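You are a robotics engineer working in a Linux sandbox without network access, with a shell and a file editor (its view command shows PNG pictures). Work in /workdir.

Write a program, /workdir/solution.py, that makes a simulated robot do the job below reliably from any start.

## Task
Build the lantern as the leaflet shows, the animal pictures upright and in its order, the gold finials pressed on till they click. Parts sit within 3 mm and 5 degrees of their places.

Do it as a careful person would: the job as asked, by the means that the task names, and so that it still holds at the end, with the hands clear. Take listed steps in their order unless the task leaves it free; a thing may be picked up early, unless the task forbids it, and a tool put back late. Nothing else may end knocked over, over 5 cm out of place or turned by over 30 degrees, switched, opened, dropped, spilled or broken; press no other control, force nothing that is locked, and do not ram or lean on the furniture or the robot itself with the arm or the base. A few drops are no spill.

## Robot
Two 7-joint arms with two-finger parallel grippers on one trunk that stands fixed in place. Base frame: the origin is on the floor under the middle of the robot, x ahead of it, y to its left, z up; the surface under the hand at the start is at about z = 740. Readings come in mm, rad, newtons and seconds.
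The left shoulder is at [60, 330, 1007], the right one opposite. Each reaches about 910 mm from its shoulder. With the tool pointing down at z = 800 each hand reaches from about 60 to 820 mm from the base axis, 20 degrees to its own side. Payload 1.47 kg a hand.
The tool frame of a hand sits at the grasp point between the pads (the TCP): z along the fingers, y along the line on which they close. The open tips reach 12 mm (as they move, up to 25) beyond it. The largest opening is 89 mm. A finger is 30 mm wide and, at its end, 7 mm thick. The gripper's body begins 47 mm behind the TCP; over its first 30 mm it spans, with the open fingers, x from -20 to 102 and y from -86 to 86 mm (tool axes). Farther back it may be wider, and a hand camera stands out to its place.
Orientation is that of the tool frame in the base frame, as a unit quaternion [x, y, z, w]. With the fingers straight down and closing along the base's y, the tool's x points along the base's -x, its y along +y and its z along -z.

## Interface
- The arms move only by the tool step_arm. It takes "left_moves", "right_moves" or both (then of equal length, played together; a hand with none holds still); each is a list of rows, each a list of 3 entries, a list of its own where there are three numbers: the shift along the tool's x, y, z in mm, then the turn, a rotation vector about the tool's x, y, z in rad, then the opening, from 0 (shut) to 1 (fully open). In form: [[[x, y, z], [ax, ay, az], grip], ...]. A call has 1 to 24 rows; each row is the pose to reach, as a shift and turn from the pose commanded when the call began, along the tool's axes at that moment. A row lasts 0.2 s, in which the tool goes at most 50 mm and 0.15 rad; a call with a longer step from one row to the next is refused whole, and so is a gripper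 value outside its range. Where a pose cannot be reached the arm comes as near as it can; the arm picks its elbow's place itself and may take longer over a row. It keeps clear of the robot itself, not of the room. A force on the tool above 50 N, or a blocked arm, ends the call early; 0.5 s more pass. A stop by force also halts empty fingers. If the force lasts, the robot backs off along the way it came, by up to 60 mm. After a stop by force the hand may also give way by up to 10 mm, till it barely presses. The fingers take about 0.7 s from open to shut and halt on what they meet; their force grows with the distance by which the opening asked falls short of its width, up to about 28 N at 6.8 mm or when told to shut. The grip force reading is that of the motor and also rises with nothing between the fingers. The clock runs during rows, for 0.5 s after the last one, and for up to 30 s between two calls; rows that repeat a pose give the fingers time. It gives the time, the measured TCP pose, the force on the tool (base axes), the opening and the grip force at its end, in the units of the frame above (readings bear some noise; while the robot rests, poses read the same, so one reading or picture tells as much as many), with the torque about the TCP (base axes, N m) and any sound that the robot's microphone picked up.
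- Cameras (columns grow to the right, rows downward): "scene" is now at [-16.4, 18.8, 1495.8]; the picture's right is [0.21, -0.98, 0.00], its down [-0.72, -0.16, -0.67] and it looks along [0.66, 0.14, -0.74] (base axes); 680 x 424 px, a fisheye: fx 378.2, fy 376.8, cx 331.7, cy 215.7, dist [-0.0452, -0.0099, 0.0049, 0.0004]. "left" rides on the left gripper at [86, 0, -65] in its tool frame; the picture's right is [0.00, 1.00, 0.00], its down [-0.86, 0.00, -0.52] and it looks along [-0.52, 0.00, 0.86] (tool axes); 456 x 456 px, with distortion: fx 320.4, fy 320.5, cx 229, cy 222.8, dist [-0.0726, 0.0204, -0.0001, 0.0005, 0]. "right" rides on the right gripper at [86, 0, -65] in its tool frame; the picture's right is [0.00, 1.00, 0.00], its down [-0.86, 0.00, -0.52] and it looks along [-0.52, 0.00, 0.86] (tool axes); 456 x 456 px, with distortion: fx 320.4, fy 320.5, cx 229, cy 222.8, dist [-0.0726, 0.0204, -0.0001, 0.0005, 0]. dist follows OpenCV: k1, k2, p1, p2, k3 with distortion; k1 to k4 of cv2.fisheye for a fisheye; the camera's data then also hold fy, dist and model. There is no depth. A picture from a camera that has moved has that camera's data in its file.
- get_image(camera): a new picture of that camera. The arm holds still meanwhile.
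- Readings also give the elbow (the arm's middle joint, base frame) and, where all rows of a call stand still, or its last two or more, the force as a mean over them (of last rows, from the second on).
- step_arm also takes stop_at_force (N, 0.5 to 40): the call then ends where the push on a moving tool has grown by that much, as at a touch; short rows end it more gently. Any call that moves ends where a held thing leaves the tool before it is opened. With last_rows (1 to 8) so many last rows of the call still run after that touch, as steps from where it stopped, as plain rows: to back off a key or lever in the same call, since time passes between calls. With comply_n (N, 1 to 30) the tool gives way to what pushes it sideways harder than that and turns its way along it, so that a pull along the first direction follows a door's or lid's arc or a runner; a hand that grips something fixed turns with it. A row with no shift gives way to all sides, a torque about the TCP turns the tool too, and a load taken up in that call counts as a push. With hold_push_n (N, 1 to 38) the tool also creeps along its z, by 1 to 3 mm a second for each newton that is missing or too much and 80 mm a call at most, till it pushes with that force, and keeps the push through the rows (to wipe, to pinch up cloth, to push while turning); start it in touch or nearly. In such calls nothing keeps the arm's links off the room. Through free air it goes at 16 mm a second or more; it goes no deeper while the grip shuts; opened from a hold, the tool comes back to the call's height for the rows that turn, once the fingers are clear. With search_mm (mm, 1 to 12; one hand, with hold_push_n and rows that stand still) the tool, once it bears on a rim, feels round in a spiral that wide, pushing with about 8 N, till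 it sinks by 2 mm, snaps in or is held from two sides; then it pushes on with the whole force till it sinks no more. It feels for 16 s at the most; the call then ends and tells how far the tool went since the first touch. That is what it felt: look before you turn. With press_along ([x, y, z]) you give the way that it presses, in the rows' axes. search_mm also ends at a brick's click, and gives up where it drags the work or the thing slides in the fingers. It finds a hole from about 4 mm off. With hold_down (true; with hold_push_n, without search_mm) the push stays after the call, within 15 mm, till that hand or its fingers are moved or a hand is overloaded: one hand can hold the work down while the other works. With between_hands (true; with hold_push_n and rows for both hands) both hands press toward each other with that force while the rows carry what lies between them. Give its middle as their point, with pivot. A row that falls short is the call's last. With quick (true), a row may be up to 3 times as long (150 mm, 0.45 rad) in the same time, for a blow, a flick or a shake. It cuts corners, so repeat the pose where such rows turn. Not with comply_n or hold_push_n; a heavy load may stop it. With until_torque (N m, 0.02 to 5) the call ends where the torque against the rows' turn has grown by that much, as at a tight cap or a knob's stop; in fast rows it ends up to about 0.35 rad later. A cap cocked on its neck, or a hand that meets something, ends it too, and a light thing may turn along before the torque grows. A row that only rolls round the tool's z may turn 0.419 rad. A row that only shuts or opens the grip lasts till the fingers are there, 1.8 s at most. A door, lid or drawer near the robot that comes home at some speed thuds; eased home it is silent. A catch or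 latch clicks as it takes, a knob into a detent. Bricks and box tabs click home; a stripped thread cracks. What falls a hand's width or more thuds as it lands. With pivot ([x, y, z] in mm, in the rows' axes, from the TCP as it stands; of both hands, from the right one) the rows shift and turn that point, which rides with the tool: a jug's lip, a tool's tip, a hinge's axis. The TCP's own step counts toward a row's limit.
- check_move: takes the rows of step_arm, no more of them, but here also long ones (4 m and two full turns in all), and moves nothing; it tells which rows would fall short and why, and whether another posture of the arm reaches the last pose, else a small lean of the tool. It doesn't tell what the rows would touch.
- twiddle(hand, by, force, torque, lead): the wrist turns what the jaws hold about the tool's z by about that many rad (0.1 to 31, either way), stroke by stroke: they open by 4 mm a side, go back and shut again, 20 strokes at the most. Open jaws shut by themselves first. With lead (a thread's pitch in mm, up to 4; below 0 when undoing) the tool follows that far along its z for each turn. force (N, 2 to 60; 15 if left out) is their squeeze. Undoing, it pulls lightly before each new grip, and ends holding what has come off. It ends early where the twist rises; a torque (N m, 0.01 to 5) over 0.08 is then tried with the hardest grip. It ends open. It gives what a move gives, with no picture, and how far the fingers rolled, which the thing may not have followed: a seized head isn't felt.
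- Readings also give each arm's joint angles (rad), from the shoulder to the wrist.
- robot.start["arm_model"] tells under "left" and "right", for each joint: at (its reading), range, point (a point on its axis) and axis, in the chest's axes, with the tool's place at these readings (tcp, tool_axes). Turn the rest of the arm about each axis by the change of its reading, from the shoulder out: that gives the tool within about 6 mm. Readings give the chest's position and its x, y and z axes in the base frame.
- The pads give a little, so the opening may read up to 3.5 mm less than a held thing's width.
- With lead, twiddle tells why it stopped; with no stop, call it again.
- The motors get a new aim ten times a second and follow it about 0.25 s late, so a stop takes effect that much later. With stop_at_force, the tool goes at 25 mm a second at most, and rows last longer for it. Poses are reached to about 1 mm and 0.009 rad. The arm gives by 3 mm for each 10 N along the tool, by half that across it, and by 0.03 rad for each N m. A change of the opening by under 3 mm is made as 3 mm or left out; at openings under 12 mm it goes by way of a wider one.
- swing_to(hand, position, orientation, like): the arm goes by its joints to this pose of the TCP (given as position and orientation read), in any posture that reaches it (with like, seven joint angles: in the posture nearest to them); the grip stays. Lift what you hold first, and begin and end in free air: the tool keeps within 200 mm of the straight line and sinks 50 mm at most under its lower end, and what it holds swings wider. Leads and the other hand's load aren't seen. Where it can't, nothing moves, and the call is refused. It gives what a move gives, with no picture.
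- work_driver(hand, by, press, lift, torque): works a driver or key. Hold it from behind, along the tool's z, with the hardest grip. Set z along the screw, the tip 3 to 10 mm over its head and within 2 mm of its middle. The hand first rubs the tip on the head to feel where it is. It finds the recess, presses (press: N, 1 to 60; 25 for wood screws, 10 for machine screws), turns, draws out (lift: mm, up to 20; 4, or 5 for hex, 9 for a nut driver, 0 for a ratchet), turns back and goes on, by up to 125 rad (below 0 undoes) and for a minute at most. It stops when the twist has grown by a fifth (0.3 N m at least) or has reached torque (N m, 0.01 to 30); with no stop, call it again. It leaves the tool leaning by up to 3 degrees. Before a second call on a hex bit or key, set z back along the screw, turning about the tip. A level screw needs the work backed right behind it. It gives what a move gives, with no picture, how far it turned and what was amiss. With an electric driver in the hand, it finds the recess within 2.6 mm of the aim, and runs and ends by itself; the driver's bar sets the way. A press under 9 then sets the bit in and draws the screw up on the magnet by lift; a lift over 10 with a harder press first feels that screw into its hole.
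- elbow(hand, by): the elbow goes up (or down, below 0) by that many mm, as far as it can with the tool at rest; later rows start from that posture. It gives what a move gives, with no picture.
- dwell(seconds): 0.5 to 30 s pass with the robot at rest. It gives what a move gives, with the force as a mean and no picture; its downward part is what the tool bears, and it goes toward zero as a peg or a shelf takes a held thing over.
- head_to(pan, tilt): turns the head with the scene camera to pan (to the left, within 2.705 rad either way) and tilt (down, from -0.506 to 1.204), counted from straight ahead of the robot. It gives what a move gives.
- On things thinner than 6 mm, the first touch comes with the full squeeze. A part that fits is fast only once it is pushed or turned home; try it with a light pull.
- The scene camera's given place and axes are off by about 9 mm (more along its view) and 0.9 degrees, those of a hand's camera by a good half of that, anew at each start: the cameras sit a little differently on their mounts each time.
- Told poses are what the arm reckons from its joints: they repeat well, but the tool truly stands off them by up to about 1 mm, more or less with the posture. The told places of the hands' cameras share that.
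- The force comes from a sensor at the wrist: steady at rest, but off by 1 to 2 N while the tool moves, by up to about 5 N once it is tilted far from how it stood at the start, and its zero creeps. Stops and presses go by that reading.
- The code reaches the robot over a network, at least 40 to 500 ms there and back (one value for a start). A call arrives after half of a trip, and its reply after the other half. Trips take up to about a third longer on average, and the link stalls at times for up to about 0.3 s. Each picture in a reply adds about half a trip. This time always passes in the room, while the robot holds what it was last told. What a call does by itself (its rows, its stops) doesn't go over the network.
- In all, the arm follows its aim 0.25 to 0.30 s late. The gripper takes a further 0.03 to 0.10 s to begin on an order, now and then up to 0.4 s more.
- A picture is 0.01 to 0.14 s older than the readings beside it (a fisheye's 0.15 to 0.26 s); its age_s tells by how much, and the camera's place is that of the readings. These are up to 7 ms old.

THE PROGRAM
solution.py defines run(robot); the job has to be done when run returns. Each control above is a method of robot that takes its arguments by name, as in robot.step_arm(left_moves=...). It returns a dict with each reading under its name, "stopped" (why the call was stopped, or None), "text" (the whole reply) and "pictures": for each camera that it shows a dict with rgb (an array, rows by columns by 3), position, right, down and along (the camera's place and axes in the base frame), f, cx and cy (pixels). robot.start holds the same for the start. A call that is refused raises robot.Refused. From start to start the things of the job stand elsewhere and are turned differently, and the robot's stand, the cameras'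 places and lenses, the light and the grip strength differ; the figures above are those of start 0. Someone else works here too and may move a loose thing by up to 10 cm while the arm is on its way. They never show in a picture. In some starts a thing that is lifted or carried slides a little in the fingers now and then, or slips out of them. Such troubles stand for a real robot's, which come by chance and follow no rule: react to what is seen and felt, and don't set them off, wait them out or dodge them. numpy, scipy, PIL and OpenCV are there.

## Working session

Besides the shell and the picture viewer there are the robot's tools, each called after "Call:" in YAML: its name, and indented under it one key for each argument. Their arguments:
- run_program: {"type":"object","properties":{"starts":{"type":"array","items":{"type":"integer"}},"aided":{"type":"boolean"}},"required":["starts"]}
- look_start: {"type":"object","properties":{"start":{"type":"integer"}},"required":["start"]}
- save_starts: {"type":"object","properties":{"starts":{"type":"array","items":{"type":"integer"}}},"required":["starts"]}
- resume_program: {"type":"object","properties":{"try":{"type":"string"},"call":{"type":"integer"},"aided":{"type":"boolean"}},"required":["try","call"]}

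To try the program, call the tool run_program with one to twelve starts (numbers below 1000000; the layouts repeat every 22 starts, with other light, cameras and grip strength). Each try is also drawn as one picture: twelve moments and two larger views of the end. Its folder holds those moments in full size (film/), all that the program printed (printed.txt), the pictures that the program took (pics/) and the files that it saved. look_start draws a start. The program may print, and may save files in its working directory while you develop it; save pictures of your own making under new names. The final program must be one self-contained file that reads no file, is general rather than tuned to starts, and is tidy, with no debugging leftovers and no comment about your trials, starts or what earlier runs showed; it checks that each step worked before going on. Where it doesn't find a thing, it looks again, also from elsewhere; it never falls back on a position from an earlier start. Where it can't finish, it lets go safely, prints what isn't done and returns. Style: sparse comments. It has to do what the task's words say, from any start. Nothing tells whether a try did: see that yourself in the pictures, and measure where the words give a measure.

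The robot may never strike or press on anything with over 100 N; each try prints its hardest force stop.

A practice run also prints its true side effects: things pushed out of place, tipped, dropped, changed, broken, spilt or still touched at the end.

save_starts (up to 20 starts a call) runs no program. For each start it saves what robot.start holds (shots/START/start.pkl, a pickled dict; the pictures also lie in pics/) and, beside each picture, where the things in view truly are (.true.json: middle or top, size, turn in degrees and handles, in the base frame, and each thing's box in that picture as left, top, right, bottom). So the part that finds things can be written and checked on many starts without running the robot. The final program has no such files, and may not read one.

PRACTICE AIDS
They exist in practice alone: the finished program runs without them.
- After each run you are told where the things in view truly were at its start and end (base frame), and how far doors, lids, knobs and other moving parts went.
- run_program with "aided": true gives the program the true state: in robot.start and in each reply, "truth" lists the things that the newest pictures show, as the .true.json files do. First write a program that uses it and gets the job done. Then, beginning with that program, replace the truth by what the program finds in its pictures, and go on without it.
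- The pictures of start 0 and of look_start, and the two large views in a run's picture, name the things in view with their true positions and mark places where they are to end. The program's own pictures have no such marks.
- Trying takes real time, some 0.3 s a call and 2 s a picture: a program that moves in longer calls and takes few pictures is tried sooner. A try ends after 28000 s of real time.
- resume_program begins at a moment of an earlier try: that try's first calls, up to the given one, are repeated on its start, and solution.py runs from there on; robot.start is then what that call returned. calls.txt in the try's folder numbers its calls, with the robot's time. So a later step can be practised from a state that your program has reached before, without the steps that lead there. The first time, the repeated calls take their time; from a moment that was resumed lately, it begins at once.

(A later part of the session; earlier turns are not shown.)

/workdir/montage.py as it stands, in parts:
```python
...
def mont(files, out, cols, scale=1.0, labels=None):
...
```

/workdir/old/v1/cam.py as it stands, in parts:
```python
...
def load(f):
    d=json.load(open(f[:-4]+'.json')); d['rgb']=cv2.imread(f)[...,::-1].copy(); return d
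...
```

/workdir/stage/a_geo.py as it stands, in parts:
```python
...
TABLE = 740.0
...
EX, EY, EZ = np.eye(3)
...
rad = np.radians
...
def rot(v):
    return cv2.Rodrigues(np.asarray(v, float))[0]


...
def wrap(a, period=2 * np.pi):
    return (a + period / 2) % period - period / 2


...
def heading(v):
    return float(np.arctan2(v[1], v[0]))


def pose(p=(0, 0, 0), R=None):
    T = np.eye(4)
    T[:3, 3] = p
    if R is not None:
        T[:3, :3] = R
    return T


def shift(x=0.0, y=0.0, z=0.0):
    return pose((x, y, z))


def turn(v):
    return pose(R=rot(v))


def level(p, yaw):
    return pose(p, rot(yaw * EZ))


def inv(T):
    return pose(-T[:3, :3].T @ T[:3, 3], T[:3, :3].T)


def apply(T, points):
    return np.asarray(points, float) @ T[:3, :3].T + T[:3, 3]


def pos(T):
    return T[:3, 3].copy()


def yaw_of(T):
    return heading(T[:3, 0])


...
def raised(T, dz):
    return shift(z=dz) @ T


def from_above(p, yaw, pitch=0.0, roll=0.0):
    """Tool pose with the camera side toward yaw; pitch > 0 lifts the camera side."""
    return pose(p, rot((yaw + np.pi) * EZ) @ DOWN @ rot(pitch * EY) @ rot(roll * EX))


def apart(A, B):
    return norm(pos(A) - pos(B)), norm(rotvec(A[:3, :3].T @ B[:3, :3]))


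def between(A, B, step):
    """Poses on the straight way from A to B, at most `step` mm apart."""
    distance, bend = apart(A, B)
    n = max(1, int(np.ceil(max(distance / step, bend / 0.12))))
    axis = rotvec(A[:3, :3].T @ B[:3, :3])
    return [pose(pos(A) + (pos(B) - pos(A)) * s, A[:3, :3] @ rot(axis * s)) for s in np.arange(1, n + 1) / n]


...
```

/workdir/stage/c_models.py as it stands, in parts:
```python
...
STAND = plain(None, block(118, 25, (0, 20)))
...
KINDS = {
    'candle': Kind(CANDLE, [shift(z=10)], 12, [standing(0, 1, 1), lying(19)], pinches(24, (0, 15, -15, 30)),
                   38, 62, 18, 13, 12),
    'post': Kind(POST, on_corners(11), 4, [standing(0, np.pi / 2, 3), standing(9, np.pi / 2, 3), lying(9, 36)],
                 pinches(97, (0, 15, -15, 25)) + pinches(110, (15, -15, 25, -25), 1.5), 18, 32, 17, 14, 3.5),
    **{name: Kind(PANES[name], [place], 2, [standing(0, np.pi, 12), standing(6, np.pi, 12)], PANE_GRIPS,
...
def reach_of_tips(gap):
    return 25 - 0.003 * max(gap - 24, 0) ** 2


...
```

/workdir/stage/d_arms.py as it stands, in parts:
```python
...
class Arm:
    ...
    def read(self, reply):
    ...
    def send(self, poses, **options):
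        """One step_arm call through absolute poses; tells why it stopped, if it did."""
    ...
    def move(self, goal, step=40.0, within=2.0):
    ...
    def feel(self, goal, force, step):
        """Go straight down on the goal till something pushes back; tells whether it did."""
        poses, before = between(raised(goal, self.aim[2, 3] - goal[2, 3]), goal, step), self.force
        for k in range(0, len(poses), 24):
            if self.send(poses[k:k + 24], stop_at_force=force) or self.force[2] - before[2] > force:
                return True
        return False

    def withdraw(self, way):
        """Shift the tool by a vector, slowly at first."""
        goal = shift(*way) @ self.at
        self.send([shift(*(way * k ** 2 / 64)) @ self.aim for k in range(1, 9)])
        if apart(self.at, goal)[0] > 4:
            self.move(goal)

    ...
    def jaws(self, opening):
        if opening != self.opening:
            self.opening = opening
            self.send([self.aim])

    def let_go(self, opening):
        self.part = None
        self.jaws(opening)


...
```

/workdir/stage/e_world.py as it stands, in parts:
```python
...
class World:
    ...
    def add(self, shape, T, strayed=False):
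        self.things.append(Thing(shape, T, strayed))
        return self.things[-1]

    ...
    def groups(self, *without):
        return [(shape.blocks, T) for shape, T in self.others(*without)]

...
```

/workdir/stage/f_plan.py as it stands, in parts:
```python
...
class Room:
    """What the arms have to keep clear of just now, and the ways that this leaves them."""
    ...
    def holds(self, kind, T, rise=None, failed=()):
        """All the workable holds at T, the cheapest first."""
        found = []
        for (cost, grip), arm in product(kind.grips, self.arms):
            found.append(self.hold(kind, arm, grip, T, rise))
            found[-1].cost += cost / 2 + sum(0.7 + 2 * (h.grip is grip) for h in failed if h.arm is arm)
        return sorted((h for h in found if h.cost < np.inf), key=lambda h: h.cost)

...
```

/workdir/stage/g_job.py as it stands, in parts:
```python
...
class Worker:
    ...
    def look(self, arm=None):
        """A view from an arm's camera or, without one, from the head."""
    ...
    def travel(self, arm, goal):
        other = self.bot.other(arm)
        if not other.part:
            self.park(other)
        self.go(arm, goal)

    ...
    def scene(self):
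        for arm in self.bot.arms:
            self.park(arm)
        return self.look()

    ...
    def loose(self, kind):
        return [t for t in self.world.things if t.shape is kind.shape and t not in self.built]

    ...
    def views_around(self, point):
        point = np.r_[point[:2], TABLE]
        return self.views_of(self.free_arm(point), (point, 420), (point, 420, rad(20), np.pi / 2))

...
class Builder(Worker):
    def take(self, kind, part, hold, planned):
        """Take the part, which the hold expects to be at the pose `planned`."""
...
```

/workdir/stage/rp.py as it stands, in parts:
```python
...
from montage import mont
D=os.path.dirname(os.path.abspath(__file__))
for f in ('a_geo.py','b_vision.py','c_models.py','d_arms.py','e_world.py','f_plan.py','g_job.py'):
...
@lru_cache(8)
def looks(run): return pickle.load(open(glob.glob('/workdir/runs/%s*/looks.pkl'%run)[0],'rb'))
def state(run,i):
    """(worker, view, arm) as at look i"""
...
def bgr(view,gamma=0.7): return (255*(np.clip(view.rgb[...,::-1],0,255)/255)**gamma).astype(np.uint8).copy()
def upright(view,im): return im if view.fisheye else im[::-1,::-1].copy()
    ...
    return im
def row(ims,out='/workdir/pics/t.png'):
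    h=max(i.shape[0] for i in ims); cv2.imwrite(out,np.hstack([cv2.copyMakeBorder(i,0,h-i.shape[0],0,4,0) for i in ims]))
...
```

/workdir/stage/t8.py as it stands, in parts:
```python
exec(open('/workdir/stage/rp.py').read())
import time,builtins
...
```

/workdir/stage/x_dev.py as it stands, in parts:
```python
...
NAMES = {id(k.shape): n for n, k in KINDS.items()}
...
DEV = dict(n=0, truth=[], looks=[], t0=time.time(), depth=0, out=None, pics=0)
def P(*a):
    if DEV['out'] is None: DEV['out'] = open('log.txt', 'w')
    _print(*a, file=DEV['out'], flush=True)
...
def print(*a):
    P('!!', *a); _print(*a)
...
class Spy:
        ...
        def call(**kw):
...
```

```bash
cd /workdir/stage && python3 - <<'E'
exec(open('/workdir/stage/rp.py').read().replace('__file__','"/workdir/stage/rp.py"'))
ims=[]
for run,idx in (('039_start6604',(36,38,39,40)),('037_start4414',(60,61,69,73))):
    for i in idx:
        w,v,a=state(run,i); ims.append(upright(v,bgr(v)))
mont(ims,'/workdir/pics/t.png',4)
E
ls /workdir/shots/0 /workdir/shots/0/pics; python3 -c "
import json,glob
d=json.load(open(glob.glob('/workdir/shots/0/pics/*scene.true.json')[0]))
t=d['things'] if isinstance(d,dict) else d
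for x in t: print({k:v for k,v in x.items() if k!='box'})" | cut -c1-220
```

```text
/workdir/shots/0:
pics
start.pkl

/workdir/shots/0/pics:
000_left.json
000_left.png
000_left.true.json
000_right.json
000_right.png
000_right.true.json
000_scene.json
000_scene.png
000_scene.true.json
{'name': 'electric candle', 'centre': [666.0, 199.0, 778.0], 'size': [38.0, 38.0, 75.0], 'yaw': 113.0, 'tilt': 0, 'foot_top_z': [740.0, 815.0]}
{'name': 'grooved post', 'centre': [693.0, 441.0, 828.0], 'size': [18.0, 18.0, 158.0], 'yaw': -85.0, 'tilt': 0, 'foot_top_z': [749.0, 907.0]}
{'name': 'grooved post', 'centre': [698.0, 391.0, 828.0], 'size': [18.0, 18.0, 158.0], 'yaw': -85.0, 'tilt': 0, 'foot_top_z': [749.0, 907.0]}
{'name': 'grooved post', 'centre': [702.0, 341.0, 828.0], 'size': [18.0, 18.0, 158.0], 'yaw': -85.0, 'tilt': 0, 'foot_top_z': [749.0, 907.0]}
{'name': 'grooved post', 'centre': [707.0, 292.0, 828.0], 'size': [18.0, 18.0, 158.0], 'yaw': -85.0, 'tilt': 0, 'foot_top_z': [749.0, 907.0]}
{'name': 'rabbit pane', 'centre': [625.0, 685.0, 794.0], 'size': [94.0, 3.0, 96.0], 'yaw': -79.0, 'tilt': 2, 'foot_top_z': [746.0, 842.0]}
{'name': 'fret rail', 'centre': [475.0, -93.0, 751.0], 'size': [94.0, 12.0, 22.0], 'yaw': 3.0, 'tilt': 0, 'foot_top_z': [740.0, 762.0]}
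{'name': 'dog pane', 'centre': [648.0, 567.0, 794.0], 'size': [94.0, 3.0, 96.0], 'yaw': -79.0, 'tilt': 2, 'foot_top_z': [746.0, 842.0]}
{'name': 'fret rail', 'centre': [477.0, -202.0, 751.0], 'size': [94.0, 12.0, 22.0], 'yaw': 171.0, 'tilt': 0, 'foot_top_z': [740.0, 762.0]}
{'name': 'cat pane', 'centre': [605.0, -45.0, 794.0], 'size': [94.0, 3.0, 96.0], 'yaw': -93.0, 'tilt': 2, 'foot_top_z': [746.0, 842.0]}
{'name': 'fret rail', 'centre': [617.0, -308.0, 751.0], 'size': [94.0, 12.0, 22.0], 'yaw': 125.0, 'tilt': 0, 'foot_top_z': [740.0, 762.0]}
{'name': 'bear pane', 'centre': [599.0, -165.0, 794.0], 'size': [94.0, 3.0, 96.0], 'yaw': -93.0, 'tilt': 2, 'foot_top_z': [746.0, 842.0]}
{'name': 'fret rail', 'centre': [493.0, -8.0, 751.0], 'size': [94.0, 12.0, 22.0], 'yaw': 175.0, 'tilt': 0, 'foot_top_z': [740.0, 762.0]}
{'name': 'top frame', 'centre': [483.0, 436.0, 761.0], 'size': [132.0, 132.0, 10.0], 'yaw': -99.0, 'tilt': 0, 'foot_top_z': [756.0, 766.0]}
{'name': 'lantern roof', 'centre': [396.0, 673.0, 770.0], 'size': [84.0, 84.0, 61.0], 'yaw': 4.0, 'tilt': 0, 'foot_top_z': [740.0, 801.0]}
{'name': 'gold finial', 'centre': [413.0, 271.0, 749.0], 'size': [18.0, 18.0, 25.0], 'yaw': -57.0, 'tilt': 90, 'foot_top_z': [740.0, 758.0]}
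```

View /workdir/pics/t.png

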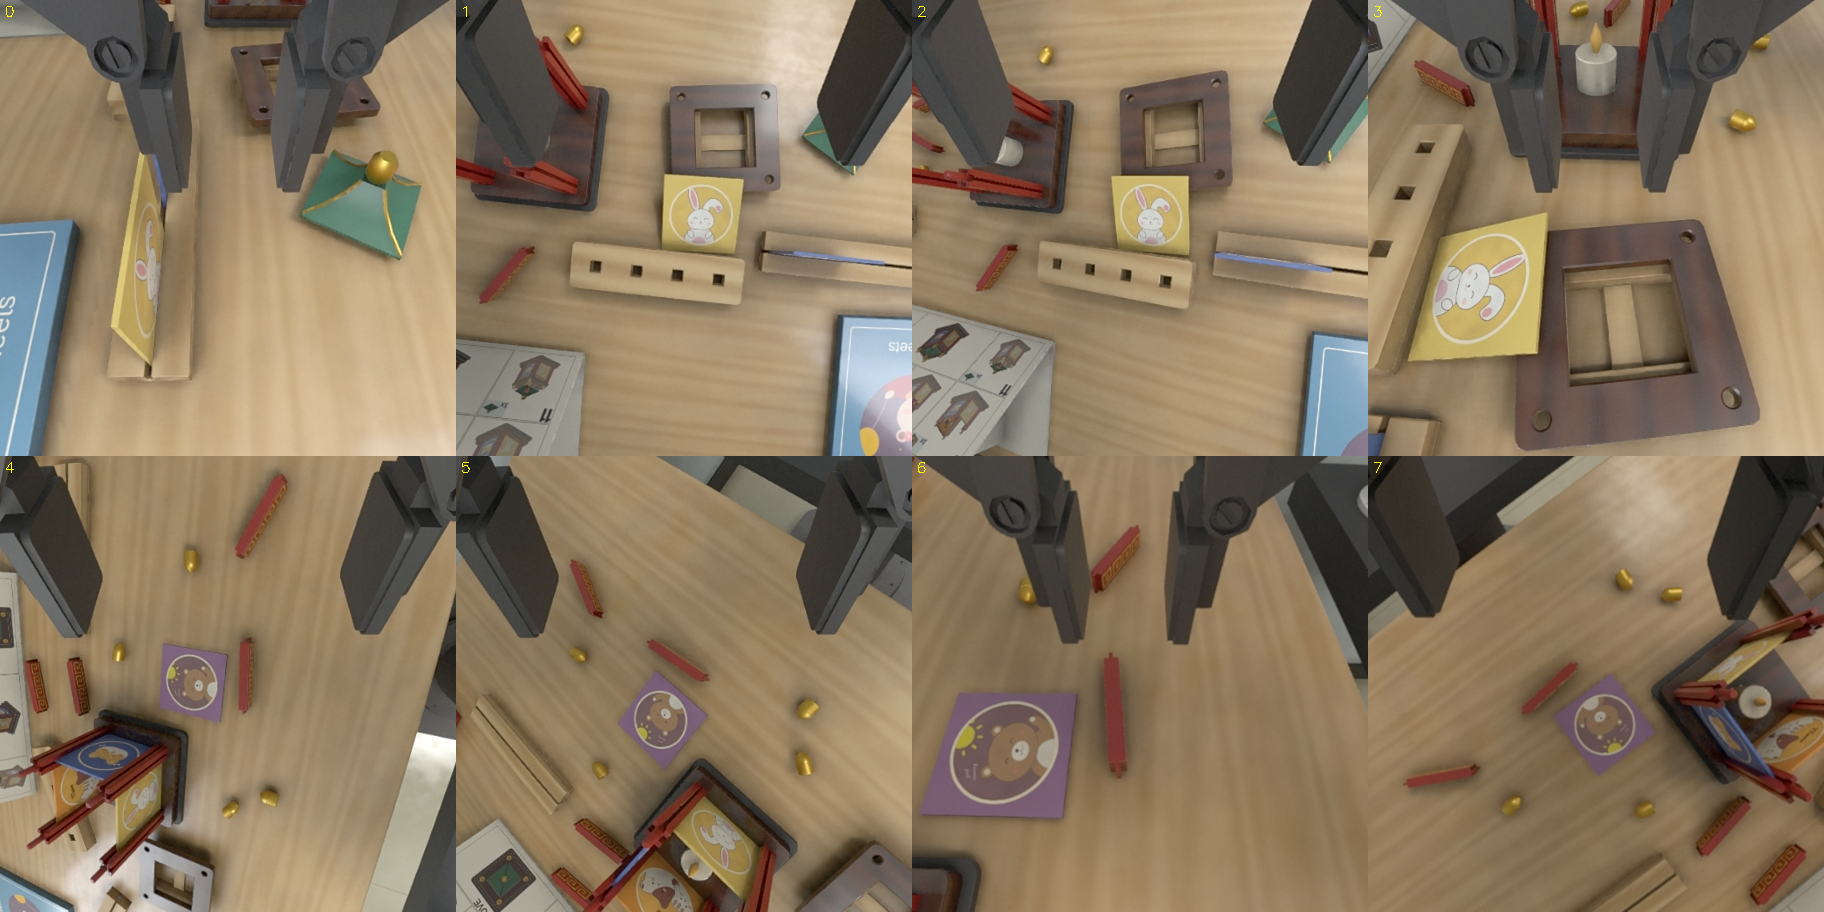

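```bash
cd /workdir/stage && cat exp1.py exp3.py exp4.py; cp -r /workdir/stage /workdir/old/v7src 2>/dev/null; ls /workdir/old; cat /workdir/runs/039_start6604/calls.txt | head -5
```

```text
np.set_printoptions(precision=2, suppress=True, linewidth=200)
def run(robot):
    out = open('log.txt', 'w')
    def P(*a): print(*a, file=out, flush=True)
    bot = Bot(robot); L, R = bot.arms
    rng = np.random.default_rng(0)
    def spot(arm, T):
        arm.swing(T, arm.chain.posture(T))
        for mode in ('plain', 'slow', 'twice'):
            first, second = [], []
            for k in range(8):
                G = shift(*rng.uniform(-2, 2, 2)) @ T
                if mode == 'plain': hs = (8, 6, 4)
                else: hs = (9, 9, 7, 5.5, 4.5, 4)
                arm.send([raised(arm.at, 8)] + [raised(G, h) for h in hs])
                first.append((pos(arm.at) - pos(G))[:2])
                if mode == 'twice':
                    arm.send([raised(G, h) for h in (3, 2.5, 2)])
                arm.feel(raised(G, -1), 5, 1.5)
                second.append((pos(arm.at) - pos(G))[:2]); arm.aim = arm.at
            P(arm.name, pos(T), mode, 'first', np.mean(first, 0), np.std(first, 0), 'second', np.mean(second, 0), np.std(second, 0))
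    spot(R, from_above((590, 50, 1000), 0, rad(15))) if 0 else None
    R.swing(from_above((400, -330, 1100), 0), R.chain.posture(from_above((400, -330, 1100), 0)))
    spot(L, from_above((540, 150, 960), 0)); spot(L, from_above((640, 50, 960), rad(-90)))
    T = from_above((260, 540, 1100), rad(45)); L.swing(T, L.chain.posture(T))
    spot(R, from_above((590, 150, 960), 0, rad(15))); spot(R, from_above((540, 50, 960), rad(90)))


def run(robot):
    s = Builder(robot)
    s.world.low, s.world.high = vec(190, -450), vec(1000, 850)
    s.scene()
    said = set()
    for arm in s.bot.arms:
        sign = -np.sign(arm.chain.shoulder[1])
        def at(h, r, z, pitch=0):
            a = sign * rad(h)
            return from_above(arm.chain.shoulder * (1, 1, 0) + (r * np.cos(a), r * np.sin(a), z), a, rad(pitch))
        s.travel(arm, at(30, 560, 1000))
        for z, pitch in ((780, 0), (930, 0), (780, 30), (780, -30)):
            line = []
            for r in (330, 400, 470, 540, 610, 680):
                if arm.chain.posture(at(30, r, z, pitch)) is None:
                    line.append('%d:-' % r)
                    continue
                lo, hi = 30, 94
                for _ in range(5):
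                    h = (lo + hi) / 2
                    rows = []
                    for T in (at(30, r, z, pitch), at((30 + h) / 2, r, z, pitch), at(h, r, z, pitch)):
                        S = inv(arm.aim) @ T
                        rows.append([pos(S).tolist(), rotvec(S[:3, :3]).tolist(), 0.4])
                    text = robot.check_move(**{arm.name + '_moves': rows})['text']
                    key = re.sub(r'[-\d.]+', '#', text)[:260]
                    if key not in said and len(said) < 4:
                        said.add(key)
                        print(text[:300])
                    lo, hi = (lo, h) if re.search('short|cannot|can.t', text) and not re.search('no row|none', text.lower()) else (h, hi)
                q = arm.chain.posture(at(lo, r, z, pitch))
                line.append('%d:%d(q1 %.2f)' % (r, lo, 9 if q is None else q[1]))
            print(arm.name, z, pitch, ' '.join(line))


def _run(robot):
    s = Builder(robot)
    s.survey()
    posts, panes = s.loose(KINDS['post']), [(n, s.loose(KINDS[n])[0]) for n in ('rabbit', 'dog')]
    jobs = [('post', p) for p in posts] if abs(s.base.T[1, 3] - 100) > 20 else panes
    drops = 0
    for k in range(20):
        name, part = jobs[k % len(jobs)]
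        kind = KINDS[name]
        try:
            _, holds = plan(s.world, s.bot.arms, kind, [part], [s.base.T @ kind.places[0]])
            arm = holds[0].arm
            s.take(kind, part, holds[0], part.T)
            s.travel(arm, raised(holds[1].T, kind.entry + LOOK) @ arm.grip)
            s.travel(arm, raised(part.home, 45) @ arm.grip)
            h = s.feel_in(kind, arm, part.home, 14, 3.5)
            arm.let_go(kind.release); part.T = part.home; arm.withdraw(HOVER * EZ)
            P('CARRY', k, name, 'height %.1f' % h)
        except Trouble as t:
            where = part.middle
            s.views_around(part.middle)
            print(k, name, t, 'at', where, 'home', apply(part.home, kind.shape.middle), [(x['centre']) for x in DEV['truth'] if name in x['name'] and 'rack' not in x['name']])
            jobs.remove((name, part)); drops += 1
            if drops > 1 or any(a.part for a in s.bot.arms):
                break
a_core.py
b_vision.py
c_models.py
dev.py
v1
v2
v3
v4
v5
v6
v7src
x_util.py
1 1.3 s head_to
2 2.5 s dwell
3 2.7 s get_image
4 5.7 s swing_to
5 8.1 s swing_to
```

```bash
cd /workdir/stage && timeout 570 python3 t8.py 9 11 14 0 2>&1 | cut -c1-400
```

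```text
9 (590,149) 84s cat l9:2>r9:0>l2:1|bea r9:6>l2:1|fin r5:5|fin r0:0>l2:4|fin l9:1>l5:2
11 (589,148) 92s cat r12:5>l11:7|bea r9:2>l2:1|fin l0:0>l2:4|fin r4:1>r2:4|fin r4:1>l5:2|fin l1:14>l5:2
14 (590,149) 104s cat l9:2>r9:0>l2:1|bea r9:2>l2:1|rai l2:5|fin l0:0>l2:4|fin l0:0>r2:4
0 (539,198) 80s fin l1:0>l5:2|fin l4:1>r2:4|fin l9:7>l5:2
```

```bash
cd /workdir/stage && cat > embed.py <<'E'
"""python3 embed.py run... > x_state.py : survey results of earlier runs, for experiments"""
import pickle,glob,sys,json,numpy as np
out={}
for run in sys.argv[1:]:
    L=pickle.load(open(glob.glob('/workdir/runs/%s*/looks.pkl'%run)[0],'rb'))
    i=next(k for k,e in enumerate(L) if len(e['things'])>5)
    cams={}
    for e in L[:i+25]: cams[e['cam']]=dict(fix=e['camera']['fix'].tolist(),wood=np.array(e['camera']['wood']).tolist())
    out[int(run.split('start')[1])]=dict(cams=cams,table=np.array(L[i]['table']).tolist(),things=[(n,T.tolist()) for n,T,_ in L[i]['things']])
print('STATES =',repr(out))
print('''
def preset(s, key):
    st = STATES[key]; shapes = {n: (KINDS[n].shape if n in KINDS else globals()[n]) for n in NAMES.values()}
    for n, c in st['cams'].items():
        s.cameras[n].fix, s.cameras[n].wood, s.cameras[n].settled = np.array(c['fix']), np.array(c['wood']), n != 'scene'
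    s.world.low, s.world.high = np.array(st['table'])
    for n, T in st['things']: s.world.add(shapes[n], np.array(T))
    s.base = s.world.things[0]; s.built, s.unexplored = {s.base: np.eye(4)}, []
''')
E
python3 embed.py 036_start0 > x_state.py; wc x_state.py; python3 - <<'E'
exec(open('/workdir/stage/x_state.py').read())
s=STATES[0]; print(s['table'],s['cams'].keys()); print([(n,round(T[0][3]),round(T[1][3])) for n,T in s['things']])
E
cat > exp6.py <<'E'


def lay(s, name, at, yaw):
    kind = KINDS[name]; part = s.loose(kind)[0]
    hold = Room(s.world, s.bot.arms, s.world.groups(part)).holds(kind, part.T)[0]; arm = hold.arm
    s.take(kind, part, hold, part.T)
    T = level((*at, TABLE + 2), yaw) @ turn(rad(35) * EX) @ shift(z=1)
    s.travel(arm, raised(T, 45) @ arm.grip); arm.feel(T @ arm.grip, 3, 3)
    arm.let_go(60); arm.withdraw(-70 * arm.at[:3, 2]); s.bot.call('dwell', seconds=1)
    part.T = level((*at, TABLE + 1.5), yaw) @ turn(rad(90) * EX)
    return arm, part

def _run(robot):
    s = Builder(robot); preset(s, 0)
    arm, part = lay(s, 'rabbit', (330, 250), rad(0))
    s.views_around(part.middle)
    P(part.T, [t for t in DEV['truth'] if 'rabbit' in t['name']]); print([t for t in DEV['truth'] if 'rabbit' in t['name']], DEV['n'])
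E
cat > ../mkx.sh <<'E'
#!/bin/bash
cd /workdir/stage
cat a_geo.py b_vision.py c_models.py d_arms.py e_world.py f_plan.py g_job.py x_dev.py x_state.py $@ > /workdir/solution.py
python3 -m py_compile /workdir/solution.py && wc -l /workdir/solution.py
E
```

```text
  10  589 7041 x_state.py
[[176.0, -432.0], [1048.0, 876.0]] dict_keys(['scene', 'left', 'right'])
[('BASE', 540, 200), ('LEAFLET', 803, 107), ('CARTON', 869, -356), ('PAD', 867, 721), ('RACK', 700, 367), ('post', 707, 292), ('post', 702, 342), ('post', 698, 392), ('post', 693, 441), ('dog', 646, 568), ('bear', 598, -165), ('cat', 606, -44), ('rabbit', 621, 685), ('STAND', 634, 626), ('STAND', 602, -104), ('frame', 483, 435), ('REST', 483, 435), ('roof', 396, 673), ('candle', 666, 199), ('rail', 476, -92), ('rail', 619, -309), ('rail', 476, -203), ('rail', 494, -8), ('finial', 420, 261), ('finial', 668, 79), ('finial', 760, 133), ('finial', 612, 83)]
```

```bash
cd /workdir && sed -i 's/(330, 250)/(340, 190)/' stage/exp6.py && ./mkx.sh exp6.py
```

```text
2006 /workdir/solution.py
```

Call:
run_program:
  starts: [0]
  aided: true

```text
start 0: the program ran to its end; ended at 55 s after 29 calls; force stops 0; side effects: none; picture: runs/040_start0/film.png
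truly, at the start (base frame, mm): electric candle middle [666.0, 199.0, 778.0], turned 113.0 degrees; grooved post middle [693.0, 441.0, 828.0], turned -85.0 degrees; grooved post middle [698.0, 391.0, 828.0], turned -85.0 degrees; grooved post middle [702.0, 341.0, 828.0], turned -85.0 degrees; grooved post middle [707.0, 292.0, 828.0], turned -85.0 degrees; rabbit pane middle [625.0, 685.0, 794.0], turned -79.0 degrees; fret rail middle [475.0, -93.0, 751.0], turned 3.0 degrees; dog pane middle [648.0, 567.0, 794.0], turned -79.0 degrees; fret rail middle [477.0, -202.0, 751.0], turned 171.0 degrees; cat pane middle [605.0, -45.0, 794.0], turned -93.0 degrees; fret rail middle [617.0, -308.0, 751.0], turned 125.0 degrees; bear pane middle [599.0, -165.0, 794.0], turned -93.0 degrees; fret rail middle [493.0, -8.0, 751.0], turned 175.0 degrees; top frame middle [483.0, 436.0, 761.0], turned -99.0 degrees; lantern roof middle [396.0, 673.0, 770.0], turned 4.0 degrees; gold finial middle [413.0, 271.0, 749.0], turned -57.0 degrees
truly, at the end (base frame, mm): electric candle middle [666.0, 199.0, 778.0], turned 113.0 degrees; grooved post middle [693.0, 441.0, 828.0], turned -85.0 degrees; grooved post middle [698.0, 391.0, 828.0], turned -85.0 degrees; grooved post middle [702.0, 341.0, 828.0], turned -85.0 degrees; grooved post middle [707.0, 292.0, 828.0], turned -85.0 degrees; rabbit pane middle [340.0, 154.0, 741.0], turned 180.0 degrees; fret rail middle [475.0, -93.0, 751.0], turned 3.0 degrees; fret rail middle [477.0, -202.0, 751.0], turned 171.0 degrees; cat pane middle [605.0, -45.0, 794.0], turned -93.0 degrees; fret rail middle [617.0, -308.0, 751.0], turned 125.0 degrees; bear pane middle [599.0, -165.0, 794.0], turned -93.0 degrees; fret rail middle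 [493.0, -8.0, 751.0], turned 175.0 degrees; top frame middle [483.0, 436.0, 761.0], turned -99.0 degrees; lantern roof middle [396.0, 673.0, 770.0], turned 4.0 degrees; gold finial middle [413.0, 271.0, 749.0], turned -57.0 degrees; gold finial middle [620.0, 87.0, 749.0], turned 1.0 degrees
[{'name': 'rabbit pane', 'centre': [340.0, 154.0, 741.0], 'size': [94.0, 3.0, 96.0], 'yaw': 180.0, 'tilt': 90, 'foot_top_z': [740.0, 743.0]}] 29
```

```bash
cd /workdir && cat > stage/exp7.py <<'E'


def tr(s, arm, name='rabbit'):
    s.look(arm); t = [t for t in DEV['truth'] if name + ' pane' == t['name']]
    return t[0] if t else None
def brief(t): return t and (t['centre'], t['yaw'], t['tilt'], t['foot_top_z'])
def _run(robot):
    st = robot.start
    if 'arm_model' not in st: st['arm_model'] = ARM_MODEL
    s = Builder(robot); preset(s, 0); arm = s.bot.arms[0]
    part = s.loose(KINDS['rabbit'])[0]; s.world.things.remove(part)
    s.travel(arm, from_above((340, 154, 860), 0)); arm.jaws(0)
    for name, p in (('table', (340, 40)), ('pane', (340, 154))):
        arm.move(from_above((*p, 800), 0)); arm.feel(from_above((*p, 755), 0), 3, 1.5); z = arm.at[2, 3]
        arm.feel(from_above((*p, 750), 0), 8, 1); f0 = arm.force; o = []
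        for k in range(4):
            arm.aim = from_above((p[0], p[1] - 5 * k, arm.aim[2, 3]), 0) if k == 0 else arm.aim
            a = arm.aim; arm.send([shift(y=-d) @ a for d in (1.5, 3, 4.5)], stop_at_force=40); o.append((arm.force, pos(arm.at)))
        print(name, 'touch z', z, f0, *[str(f) + str(q) for f, q in o]); arm.withdraw(60 * EZ)
    print(brief(tr(s, arm)))
    for g in (70, 30, 14):
        c = tr(s, arm)['centre']; edge = c[1] + 48; phi = np.arcsin(2.6 / (g + 3 + 8.9))
        arm.jaws(g + 6)
        T = pose((c[0], edge + 3, TABLE + 0.4), rot(-phi * EX)) @ from_above((0, 0, 0), 0) @ shift(0, (g + 6) / 2, -reach_of_tips(g + 6)); T = raised(T, 7 * np.sin(phi))
        arm.move(raised(T, 30)); arm.feel(raised(T, -4), 3, 1.2); z = arm.at[2, 3] - T[2, 3]
        arm.feel(raised(arm.aim, -5), 6, 1); m0 = arm.moment; f0 = arm.force
        arm.opening = g - 3; arm.send([arm.aim], hold_push_n=8)
        print('g', g, 'z %.1f' % z, f0, m0.round(2).tolist(), 'closed', arm.gap, arm.force, arm.moment.round(2).tolist(), brief(tr(s, arm)))
        O = pose((c[0], edge - 96, TABLE))
        for k in range(2):
            a = arm.aim; arm.send([O @ turn(rad(d) * EX) @ inv(O) @ a for d in (1.5, 3, 4.5, 6, 7.5, 9)], hold_push_n=8)
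            print('   pivot', arm.gap, arm.force, brief(tr(s, arm)))
        arm.jaws(g + 10); arm.withdraw(60 * EZ); arm.move(from_above((340, 154, 860), 0))
E
python3 - <<'E'
import pickle
st=pickle.load(open('/workdir/shots/0/start.pkl','rb'))
open('/workdir/stage/x_state.py','a').write('ARM_MODEL = %r\n'%st['arm_model'])
E
./mkx.sh exp7.py
```

```text
2023 /workdir/solution.py
```

Call:
resume_program:
  try: "040_start0"
  call: 29
  aided: true

```text
start 0: the program ran to its end; ended at 184 s after 79 calls; force stops 0; side effects: none; picture: runs/041_start0/film.png
truly, at the start (base frame, mm): electric candle middle [666.0, 199.0, 778.0], turned 113.0 degrees; grooved post middle [693.0, 441.0, 828.0], turned -85.0 degrees; grooved post middle [698.0, 391.0, 828.0], turned -85.0 degrees; grooved post middle [702.0, 341.0, 828.0], turned -85.0 degrees; grooved post middle [707.0, 292.0, 828.0], turned -85.0 degrees; rabbit pane middle [625.0, 685.0, 794.0], turned -79.0 degrees; fret rail middle [475.0, -93.0, 751.0], turned 3.0 degrees; dog pane middle [648.0, 567.0, 794.0], turned -79.0 degrees; fret rail middle [477.0, -202.0, 751.0], turned 171.0 degrees; cat pane middle [605.0, -45.0, 794.0], turned -93.0 degrees; fret rail middle [617.0, -308.0, 751.0], turned 125.0 degrees; bear pane middle [599.0, -165.0, 794.0], turned -93.0 degrees; fret rail middle [493.0, -8.0, 751.0], turned 175.0 degrees; top frame middle [483.0, 436.0, 761.0], turned -99.0 degrees; lantern roof middle [396.0, 673.0, 770.0], turned 4.0 degrees; gold finial middle [413.0, 271.0, 749.0], turned -57.0 degrees
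truly, at the end (base frame, mm): electric candle middle [666.0, 199.0, 778.0], turned 113.0 degrees; grooved post middle [693.0, 441.0, 828.0], turned -85.0 degrees; grooved post middle [698.0, 391.0, 828.0], turned -85.0 degrees; grooved post middle [702.0, 341.0, 828.0], turned -85.0 degrees; grooved post middle [707.0, 292.0, 828.0], turned -85.0 degrees; rabbit pane middle [358.0, 187.0, 741.0], turned 180.0 degrees; fret rail middle [475.0, -93.0, 751.0], turned 3.0 degrees; dog pane middle [648.0, 567.0, 794.0], turned -79.0 degrees; fret rail middle [477.0, -202.0, 751.0], turned 171.0 degrees; cat pane middle [605.0, -45.0, 794.0], turned -93.0 degrees; fret rail middle [617.0, -308.0, 751.0], turned 125.0 degrees; bear pane middle [599.0, -165.0, 794.0], turned -93.0 degrees; fret rail middle [493.0, -8.0, 751.0], turned 175.0 degrees; top frame middle [483.0, 436.0, 761.0], turned -99.0 degrees; lantern roof middle [396.0, 673.0, 770.0], turned 4.0 degrees; gold finial middle [413.0, 271.0, 749.0], turned -57.0 degrees
table touch z 764.6 [-0.1  0.2  0.1] [0.1 0.4 0.1][340.1  35.5 764.9] [0.1 0.2 0.1][340.3  30.7 764.9] [-0.1  0.4  0.1][340.1  26.5 764.8] [0.1 0.5 0.2][340.   22.1 764.7]
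pane touch z 764.7 [0.1 0.2 0.1] [0.  0.2 0.1][340.2 149.2 764.6] [-0.2  0.3  0. ][339.9 145.1 764.6] [0.2 0.3 0. ][339.6 140.4 764.8] [0.1 0.2 0.4][339.5 135.9 764.6]
([358.0, 209.0, 741.0], 180.0, 90, [740.0, 743.0])
g 70 z -0.1 [0.5 0.2 0.9] [-0.03, 0.07, 0.01] closed 68.0 [-0.8 -0.4  6.8] [-0.07, 0.02, 0.0] ([359.0, 204.0, 741.0], -180.0, 90, [740.0, 743.0])
   pivot 68.4 [-0.5 -1.5  5.7] ([360.0, 209.0, 741.0], -180.0, 90, [740.0, 743.0])
   pivot 68.8 [-0.9 -0.7  3.1] ([359.0, 216.0, 741.0], -180.0, 90, [740.0, 743.0])
g 30 z -0.2 [0.  0.3 0.8] [-0.05, 0.04, 0.0] closed 26.8 [-0.1  1.8  7.1] [-0.06, 0.11, -0.02] ([359.0, 203.0, 741.0], -180.0, 90, [740.0, 743.0])
   pivot 26.5 [0.  0.2 4.2] ([359.0, 202.0, 741.0], 180.0, 90, [740.0, 743.0])
   pivot 26.8 [-0.8 -0.2  4.3] ([359.0, 203.0, 741.0], 180.0, 90, [740.0, 743.0])
g 14 z -0.2 [0.3 0.3 1.1] [-0.03, 0.1, 0.0] closed 11.5 [-1.2  1.1  5.2] [-0.06, 0.06, -0.02] ([359.0, 195.0, 741.0], 180.0, 90, [740.0, 743.0])
   pivot 11.2 [-0.2  0.5  3.4] ([359.0, 193.0, 741.0], -180.0, 90, [740.0, 743.0])
   pivot 11.2 [-1.1  0.2  3.7] ([359.0, 193.0, 741.0], 180.0, 90, [740.0, 743.0])
```

```bash
cd /workdir && python3 - <<'E'
s=open('stage/exp7.py').read()
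i=s.index('    for name, p in'); 
head=s[:i]
open('stage/exph.py','w').write(head[:head.index('def _run')]+'''def begin(robot):
    st = robot.start
    if 'arm_model' not in st: st['arm_model'] = ARM_MODEL
    s = Builder(robot); preset(s, 0); arm = s.bot.arms[0]
    part = s.loose(KINDS['rabbit'])[0]; s.world.things.remove(part)
    s.travel(arm, from_above((340, 154, 860), 0))
    return s, arm
''')
open('stage/exp7.py','w').write('''def _run(robot):
    s, arm = begin(robot); arm.jaws(0); c = tr(s, arm)['centre']; print(c)
    for name, p in (('table', (340, 40)), ('pane', c[:2])):
        arm.move(from_above((*p, 800), 0)); arm.feel(from_above((*p, 755), 0), 3, 1.5); z = arm.at[2, 3]
        arm.send([arm.aim] * 6, hold_push_n=15); arm.aim = arm.at; f0 = arm.force; o = []
        for k in range(3):
            a = arm.aim; arm.send([shift(y=-d) @ a for d in (1.5, 3, 4.5, 6, 7.5, 9)], hold_push_n=15); arm.aim = arm.at; o.append((arm.force, pos(arm.at)))
        print(name, 'touch z', z, f0, *[str(f) + str(q) for f, q in o]); arm.withdraw(60 * EZ)
    c = tr(s, arm)['centre']; print(c)
    arm.jaws(40)
    for phi in (0, 4, 8, 12, 16):
        c = tr(s, arm)['centre']; edge = c[1] + 48
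        T = pose((c[0], edge + 6, TABLE + 0.5), rot(-rad(phi) * EX)) @ from_above((0, 0, 0), 0) @ shift(0, 20, -reach_of_tips(40)); T = raised(T, 7 * np.sin(rad(phi)))
        if phi == 0: T = shift(y=47) @ T
        arm.move(raised(T, 20)); arm.feel(raised(T, -4), 3, 1.2); z = arm.at[2, 3] - T[2, 3]; G = raised(arm.at, 0.5); arm.move(G, within=0.5)
        arm.send([shift(y=-d) @ G for d in (0, 4, 8, 12, 16, 16)]); y = arm.at[1, 3] - G[1, 3]; arm.withdraw(60 * EZ)
        print('phi', phi, 'z %.1f moved %.1f' % (z, y), 'pane moved', np.array(tr(s, arm)['centre']) - c)
''')
E
./mkx.sh exph.py exp7.py
```

```text
2020 /workdir/solution.py
```

Call:
resume_program:
  try: "040_start0"
  call: 29
  aided: true

```text
start 0: the program ran to its end; ended at 179 s after 74 calls; force stops 0; side effects: none; picture: runs/042_start0/film.png
truly, at the start (base frame, mm): electric candle middle [666.0, 199.0, 778.0], turned 113.0 degrees; grooved post middle [693.0, 441.0, 828.0], turned -85.0 degrees; grooved post middle [698.0, 391.0, 828.0], turned -85.0 degrees; grooved post middle [702.0, 341.0, 828.0], turned -85.0 degrees; grooved post middle [707.0, 292.0, 828.0], turned -85.0 degrees; rabbit pane middle [625.0, 685.0, 794.0], turned -79.0 degrees; fret rail middle [475.0, -93.0, 751.0], turned 3.0 degrees; dog pane middle [648.0, 567.0, 794.0], turned -79.0 degrees; fret rail middle [477.0, -202.0, 751.0], turned 171.0 degrees; cat pane middle [605.0, -45.0, 794.0], turned -93.0 degrees; fret rail middle [617.0, -308.0, 751.0], turned 125.0 degrees; bear pane middle [599.0, -165.0, 794.0], turned -93.0 degrees; fret rail middle [493.0, -8.0, 751.0], turned 175.0 degrees; top frame middle [483.0, 436.0, 761.0], turned -99.0 degrees; lantern roof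 middle [396.0, 673.0, 770.0], turned 4.0 degrees; gold finial middle [413.0, 271.0, 749.0], turned -57.0 degrees
truly, at the end (base frame, mm): electric candle middle [666.0, 199.0, 778.0], turned 113.0 degrees; grooved post middle [693.0, 441.0, 828.0], turned -85.0 degrees; grooved post middle [698.0, 391.0, 828.0], turned -85.0 degrees; grooved post middle [702.0, 341.0, 828.0], turned -85.0 degrees; grooved post middle [707.0, 292.0, 828.0], turned -85.0 degrees; rabbit pane middle [358.0, 157.0, 741.0], turned 180.0 degrees; fret rail middle [475.0, -93.0, 751.0], turned 3.0 degrees; dog pane middle [648.0, 567.0, 794.0], turned -79.0 degrees; fret rail middle [477.0, -202.0, 751.0], turned 171.0 degrees; cat pane middle [605.0, -45.0, 794.0], turned -93.0 degrees; fret rail middle [617.0, -308.0, 751.0], turned 125.0 degrees; bear pane middle [599.0, -165.0, 794.0], turned -93.0 degrees; fret rail middle [493.0, -8.0, 751.0], turned 175.0 degrees; lantern roof middle [396.0, 673.0, 770.0], turned 4.0 degrees; gold finial middle [413.0, 271.0, 749.0], turned -57.0 degrees; lantern plinth middle [540.0, 200.0, 754.0], turned -90.0 degrees
[340.0, 154.0, 741.0]
table touch z 764.4 [-4.3  5.5 15.2] [-2.1  9.2 15.4][341.2  33.8 764.4] [-0.5  8.9 15.3][342.1  24.9 764.5] [-0.2  8.8 14. ][342.2  15.8 764.5]
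pane touch z 764.6 [-5.3  3.6 13.9] [-1.8 10.2 16.7][342.2 147.6 764.4] [-0.6  8.2 13.3][342.5 137.4 764.5] [ 0.4  7.9 12.6][342.9 128.9 764.5]
[358.0, 208.0, 741.0]
phi 0 z -0.2 moved -15.5 pane moved [  0. -11.   0.]
phi 4 z -0.8 moved -17.2 pane moved [ -1. -11.   0.]
phi 8 z -0.6 moved -16.7 pane moved [  1. -10.   0.]
phi 12 z -0.6 moved -16.3 pane moved [  0. -10.   0.]
phi 16 z -0.8 moved -16.3 pane moved [ 0. -9.  0.]
```

```bash
cd /workdir && sed -i 's/(340, 190)/(515, 670)/' stage/exp6.py && ./mkx.sh exp6.py
```

```text
2007 /workdir/solution.py
```

Call:
run_program:
  starts: [0]
  aided: true

```text
start 0: the program ran to its end; ended at 51 s after 27 calls; force stops 0; side effects: none; picture: runs/043_start0/film.png
truly, at the start (base frame, mm): electric candle middle [666.0, 199.0, 778.0], turned 113.0 degrees; grooved post middle [693.0, 441.0, 828.0], turned -85.0 degrees; grooved post middle [698.0, 391.0, 828.0], turned -85.0 degrees; grooved post middle [702.0, 341.0, 828.0], turned -85.0 degrees; grooved post middle [707.0, 292.0, 828.0], turned -85.0 degrees; rabbit pane middle [625.0, 685.0, 794.0], turned -79.0 degrees; fret rail middle [475.0, -93.0, 751.0], turned 3.0 degrees; dog pane middle [648.0, 567.0, 794.0], turned -79.0 degrees; fret rail middle [477.0, -202.0, 751.0], turned 171.0 degrees; cat pane middle [605.0, -45.0, 794.0], turned -93.0 degrees; fret rail middle [617.0, -308.0, 751.0], turned 125.0 degrees; bear pane middle [599.0, -165.0, 794.0], turned -93.0 degrees; fret rail middle [493.0, -8.0, 751.0], turned 175.0 degrees; top frame middle [483.0, 436.0, 761.0], turned -99.0 degrees; lantern roof middle [396.0, 673.0, 770.0], turned 4.0 degrees; gold finial middle [413.0, 271.0, 749.0], turned -57.0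 degrees
truly, at the end (base frame, mm): electric candle middle [666.0, 199.0, 778.0], turned 113.0 degrees; grooved post middle [693.0, 441.0, 828.0], turned -85.0 degrees; grooved post middle [698.0, 391.0, 828.0], turned -85.0 degrees; grooved post middle [702.0, 341.0, 828.0], turned -85.0 degrees; grooved post middle [707.0, 292.0, 828.0], turned -85.0 degrees; rabbit pane middle [515.0, 634.0, 741.0], turned 180.0 degrees; fret rail middle [475.0, -93.0, 751.0], turned 3.0 degrees; dog pane middle [648.0, 567.0, 794.0], turned -79.0 degrees; fret rail middle [477.0, -202.0, 751.0], turned 171.0 degrees; cat pane middle [605.0, -45.0, 794.0], turned -93.0 degrees; fret rail middle [617.0, -308.0, 751.0], turned 125.0 degrees; bear pane middle [599.0, -165.0, 794.0], turned -93.0 degrees; fret rail middle [493.0, -8.0, 751.0], turned 175.0 degrees; top frame middle [483.0, 436.0, 761.0], turned -99.0 degrees; lantern roof middle [396.0, 673.0, 770.0], turned 4.0 degrees; gold finial middle [413.0, 271.0, 749.0], turned -57.0 degrees
[{'name': 'rabbit pane', 'centre': [515.0, 634.0, 741.0], 'size': [94.0, 3.0, 96.0], 'yaw': 180.0, 'tilt': 90, 'foot_top_z': [740.0, 743.0]}] 27
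```

```bash
cd /workdir && sed -i 's/(340, 154, 860)/(515, 634, 880)/' stage/exph.py && cat > stage/exp7.py <<'E'
def _run(robot):
    s, arm = begin(robot); arm.jaws(40); t = tr(s, arm); print(brief(t))
    stand = [x for x in s.world.things if x.shape is STAND][0].T
    W = stand @ shift(-55, -25 * np.sign(stand[0, 1]), 0); W = level(pos(W), heading(stand[:3, 1] * np.sign(stand[0, 1])))
    goal = W @ shift(-52)
    for k in range(3):
        t = tr(s, arm); now = level((*t['centre'][:2], TABLE), yaw_of(goal) + wrap(rad(t['yaw']) - yaw_of(goal), np.pi / 2))
        print('now', brief(t), 'goal', pos(goal), np.degrees(yaw_of(goal)))
        if apart(now, goal)[0] < 5 and apart(now, goal)[1] < 0.06: break
        G = from_above((0, 0, 3), rad(-90)) @ shift(z=-reach_of_tips(40))
        arm.move(raised(now @ G, 40)); arm.feel(raised(now @ G, -5), 3, 1.5); print('touch', arm.at[2, 3] - (now @ G)[2, 3])
        arm.send([arm.aim] * 2 + [S @ G for S in between(now, goal, 6)], hold_push_n=6); print(arm.force); arm.aim = arm.at
        arm.withdraw(70 * EZ)
    phi, gap = rad(10), 28
    def tool(x, z): return W @ shift(x, 0, z) @ turn(-phi * EY) @ from_above((0, 0, 0), rad(-90)) @ shift(0, -gap / 2, -reach_of_tips(gap))
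    arm.jaws(gap); T = tool(-108, 7 * np.sin(phi)); print(pos(T), T[:3, 1])
    arm.move(raised(T, 40)); arm.feel(raised(T, -5), 3, 1.3); dz = arm.at[2, 3] - T[2, 3] + 0.5
    arm.send([raised(T, dz)] + [raised(tool(x, 7 * np.sin(phi)), dz) for x in np.arange(-106, -80, 1.5)], stop_at_force=5)
    x0 = apply(inv(W) @ arm.at, (0, gap / 2, reach_of_tips(gap))); print('dz', dz, 'wall touch', x0, arm.force)
    R = -x0[0]; arm.aim = arm.at
    along = (arm.aim[:3, :3].T @ W[:3, 0]).tolist()
    arm.send([arm.aim] * 2 + [tool(-R * np.cos(a), x0[2] + R * np.sin(a)) for a in rad(np.arange(1, 26, 1.5))], hold_push_n=7, press_along=along); arm.aim = arm.at
    print('up', apply(inv(W) @ arm.at, (0, gap / 2, reach_of_tips(gap))), arm.force, brief(tr(s, arm)))
    for rng in (np.arange(28, 50, 3), np.arange(52, 73, 3)):
        poses = []
        for a in rng:
            depth = 2 + 20 * (a - 25) / 47; a = rad(a)
            poses.append(tool(-R * np.cos(a), R * np.sin(a)) @ shift(z=depth - 2))
        arm.send(poses, stop_at_force=25)
        print('on', apply(inv(W) @ arm.at, (0, gap / 2, reach_of_tips(gap))), arm.force, brief(tr(s, arm)))
    arm.jaws(0); print('shut', arm.gap, arm.force, brief(tr(s, arm)))
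    arm.withdraw(60 * EZ); print('lift', arm.gap, pos(arm.at), brief(tr(s, arm)))
E
./mkx.sh exph.py exp7.py
```

```text
2035 /workdir/solution.py
```

Call:
resume_program:
  try: "043_start0"
  call: 27
  aided: true

```text
start 0: the program ran to its end; ended at 113 s after 33 calls; force stops 0; side effects: none; picture: runs/044_start0/film.png
truly, at the start (base frame, mm): electric candle middle [666.0, 199.0, 778.0], turned 113.0 degrees; grooved post middle [693.0, 441.0, 828.0], turned -85.0 degrees; grooved post middle [698.0, 391.0, 828.0], turned -85.0 degrees; grooved post middle [702.0, 341.0, 828.0], turned -85.0 degrees; grooved post middle [707.0, 292.0, 828.0], turned -85.0 degrees; rabbit pane middle [625.0, 685.0, 794.0], turned -79.0 degrees; fret rail middle [475.0, -93.0, 751.0], turned 3.0 degrees; dog pane middle [648.0, 567.0, 794.0], turned -79.0 degrees; fret rail middle [477.0, -202.0, 751.0], turned 171.0 degrees; cat pane middle [605.0, -45.0, 794.0], turned -93.0 degrees; fret rail middle [617.0, -308.0, 751.0], turned 125.0 degrees; bear pane middle [599.0, -165.0, 794.0], turned -93.0 degrees; fret rail middle [493.0, -8.0, 751.0], turned 175.0 degrees; top frame middle [483.0, 436.0, 761.0], turned -99.0 degrees; lantern roof middle [396.0, 673.0, 770.0], turned 4.0 degrees; gold finial middle [413.0, 271.0, 749.0], turned -57.0 degrees
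truly, at the end (base frame, mm): electric candle middle [666.0, 199.0, 778.0], turned 113.0 degrees; grooved post middle [693.0, 441.0, 828.0], turned -85.0 degrees; grooved post middle [698.0, 391.0, 828.0], turned -85.0 degrees; grooved post middle [702.0, 341.0, 828.0], turned -85.0 degrees; grooved post middle [707.0, 292.0, 828.0], turned -85.0 degrees; rabbit pane middle [588.0, 673.0, 741.0], turned -171.0 degrees; fret rail middle [475.0, -93.0, 751.0], turned 3.0 degrees; dog pane middle [664.0, 566.0, 794.0], turned -90.0 degrees; fret rail middle [477.0, -202.0, 751.0], turned 171.0 degrees; cat pane middle [605.0, -45.0, 794.0], turned -93.0 degrees; fret rail middle [617.0, -308.0, 751.0], turned 125.0 degrees; bear pane middle [599.0, -165.0, 794.0], turned -93.0 degrees; fret rail middle [493.0, -8.0, 751.0], turned 175.0 degrees; top frame middle [483.0, 436.0, 761.0], turned -99.0 degrees; lantern roof middle [396.0, 673.0, 770.0], turned 4.0 degrees; gold finial middle [413.0, 271.0, 749.0], turned -57.0 degrees
([515.0, 634.0, 741.0], 180.0, 90, [740.0, 743.0])
now ([515.0, 634.0, 741.0], 180.0, 90, [740.0, 743.0]) goal [547.  664.3 740. ] 11.717574040156462
touch 0.16800000000000637
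[-1.4 -0.8  5.9]
now ([547.0, 665.0, 741.0], -168.0, 90, [740.0, 743.0]) goal [547.  664.3 740. ] 11.717574040156462
[501.5 654.8 768.2] [-1.  -0.2 -0.2]
dz 0.480465215833874 wall touch [-80.8  -0.4   1.3] [-1.   0.1 -0.5]
up [-49.9  -0.2  36. ] [-1.9  0.5  0.2] ([591.0, 673.0, 758.0], -171.0, 90, [740.0, 777.0])
on [-51.2   0.   50.7] [-0.2  0.2 -0.2] ([588.0, 673.0, 741.0], -171.0, 90, [740.0, 743.0])
on [-24.3   0.2  57. ] [-0.2  0.4 -0.1] ([588.0, 673.0, 741.0], -171.0, 90, [740.0, 743.0])
shut 0.0 [-0.1  0.  -0.1] ([588.0, 673.0, 741.0], -171.0, 90, [740.0, 743.0])
lift 0.0 [583.8 671.8 884.3] ([588.0, 673.0, 741.0], -171.0, 90, [740.0, 743.0])
```

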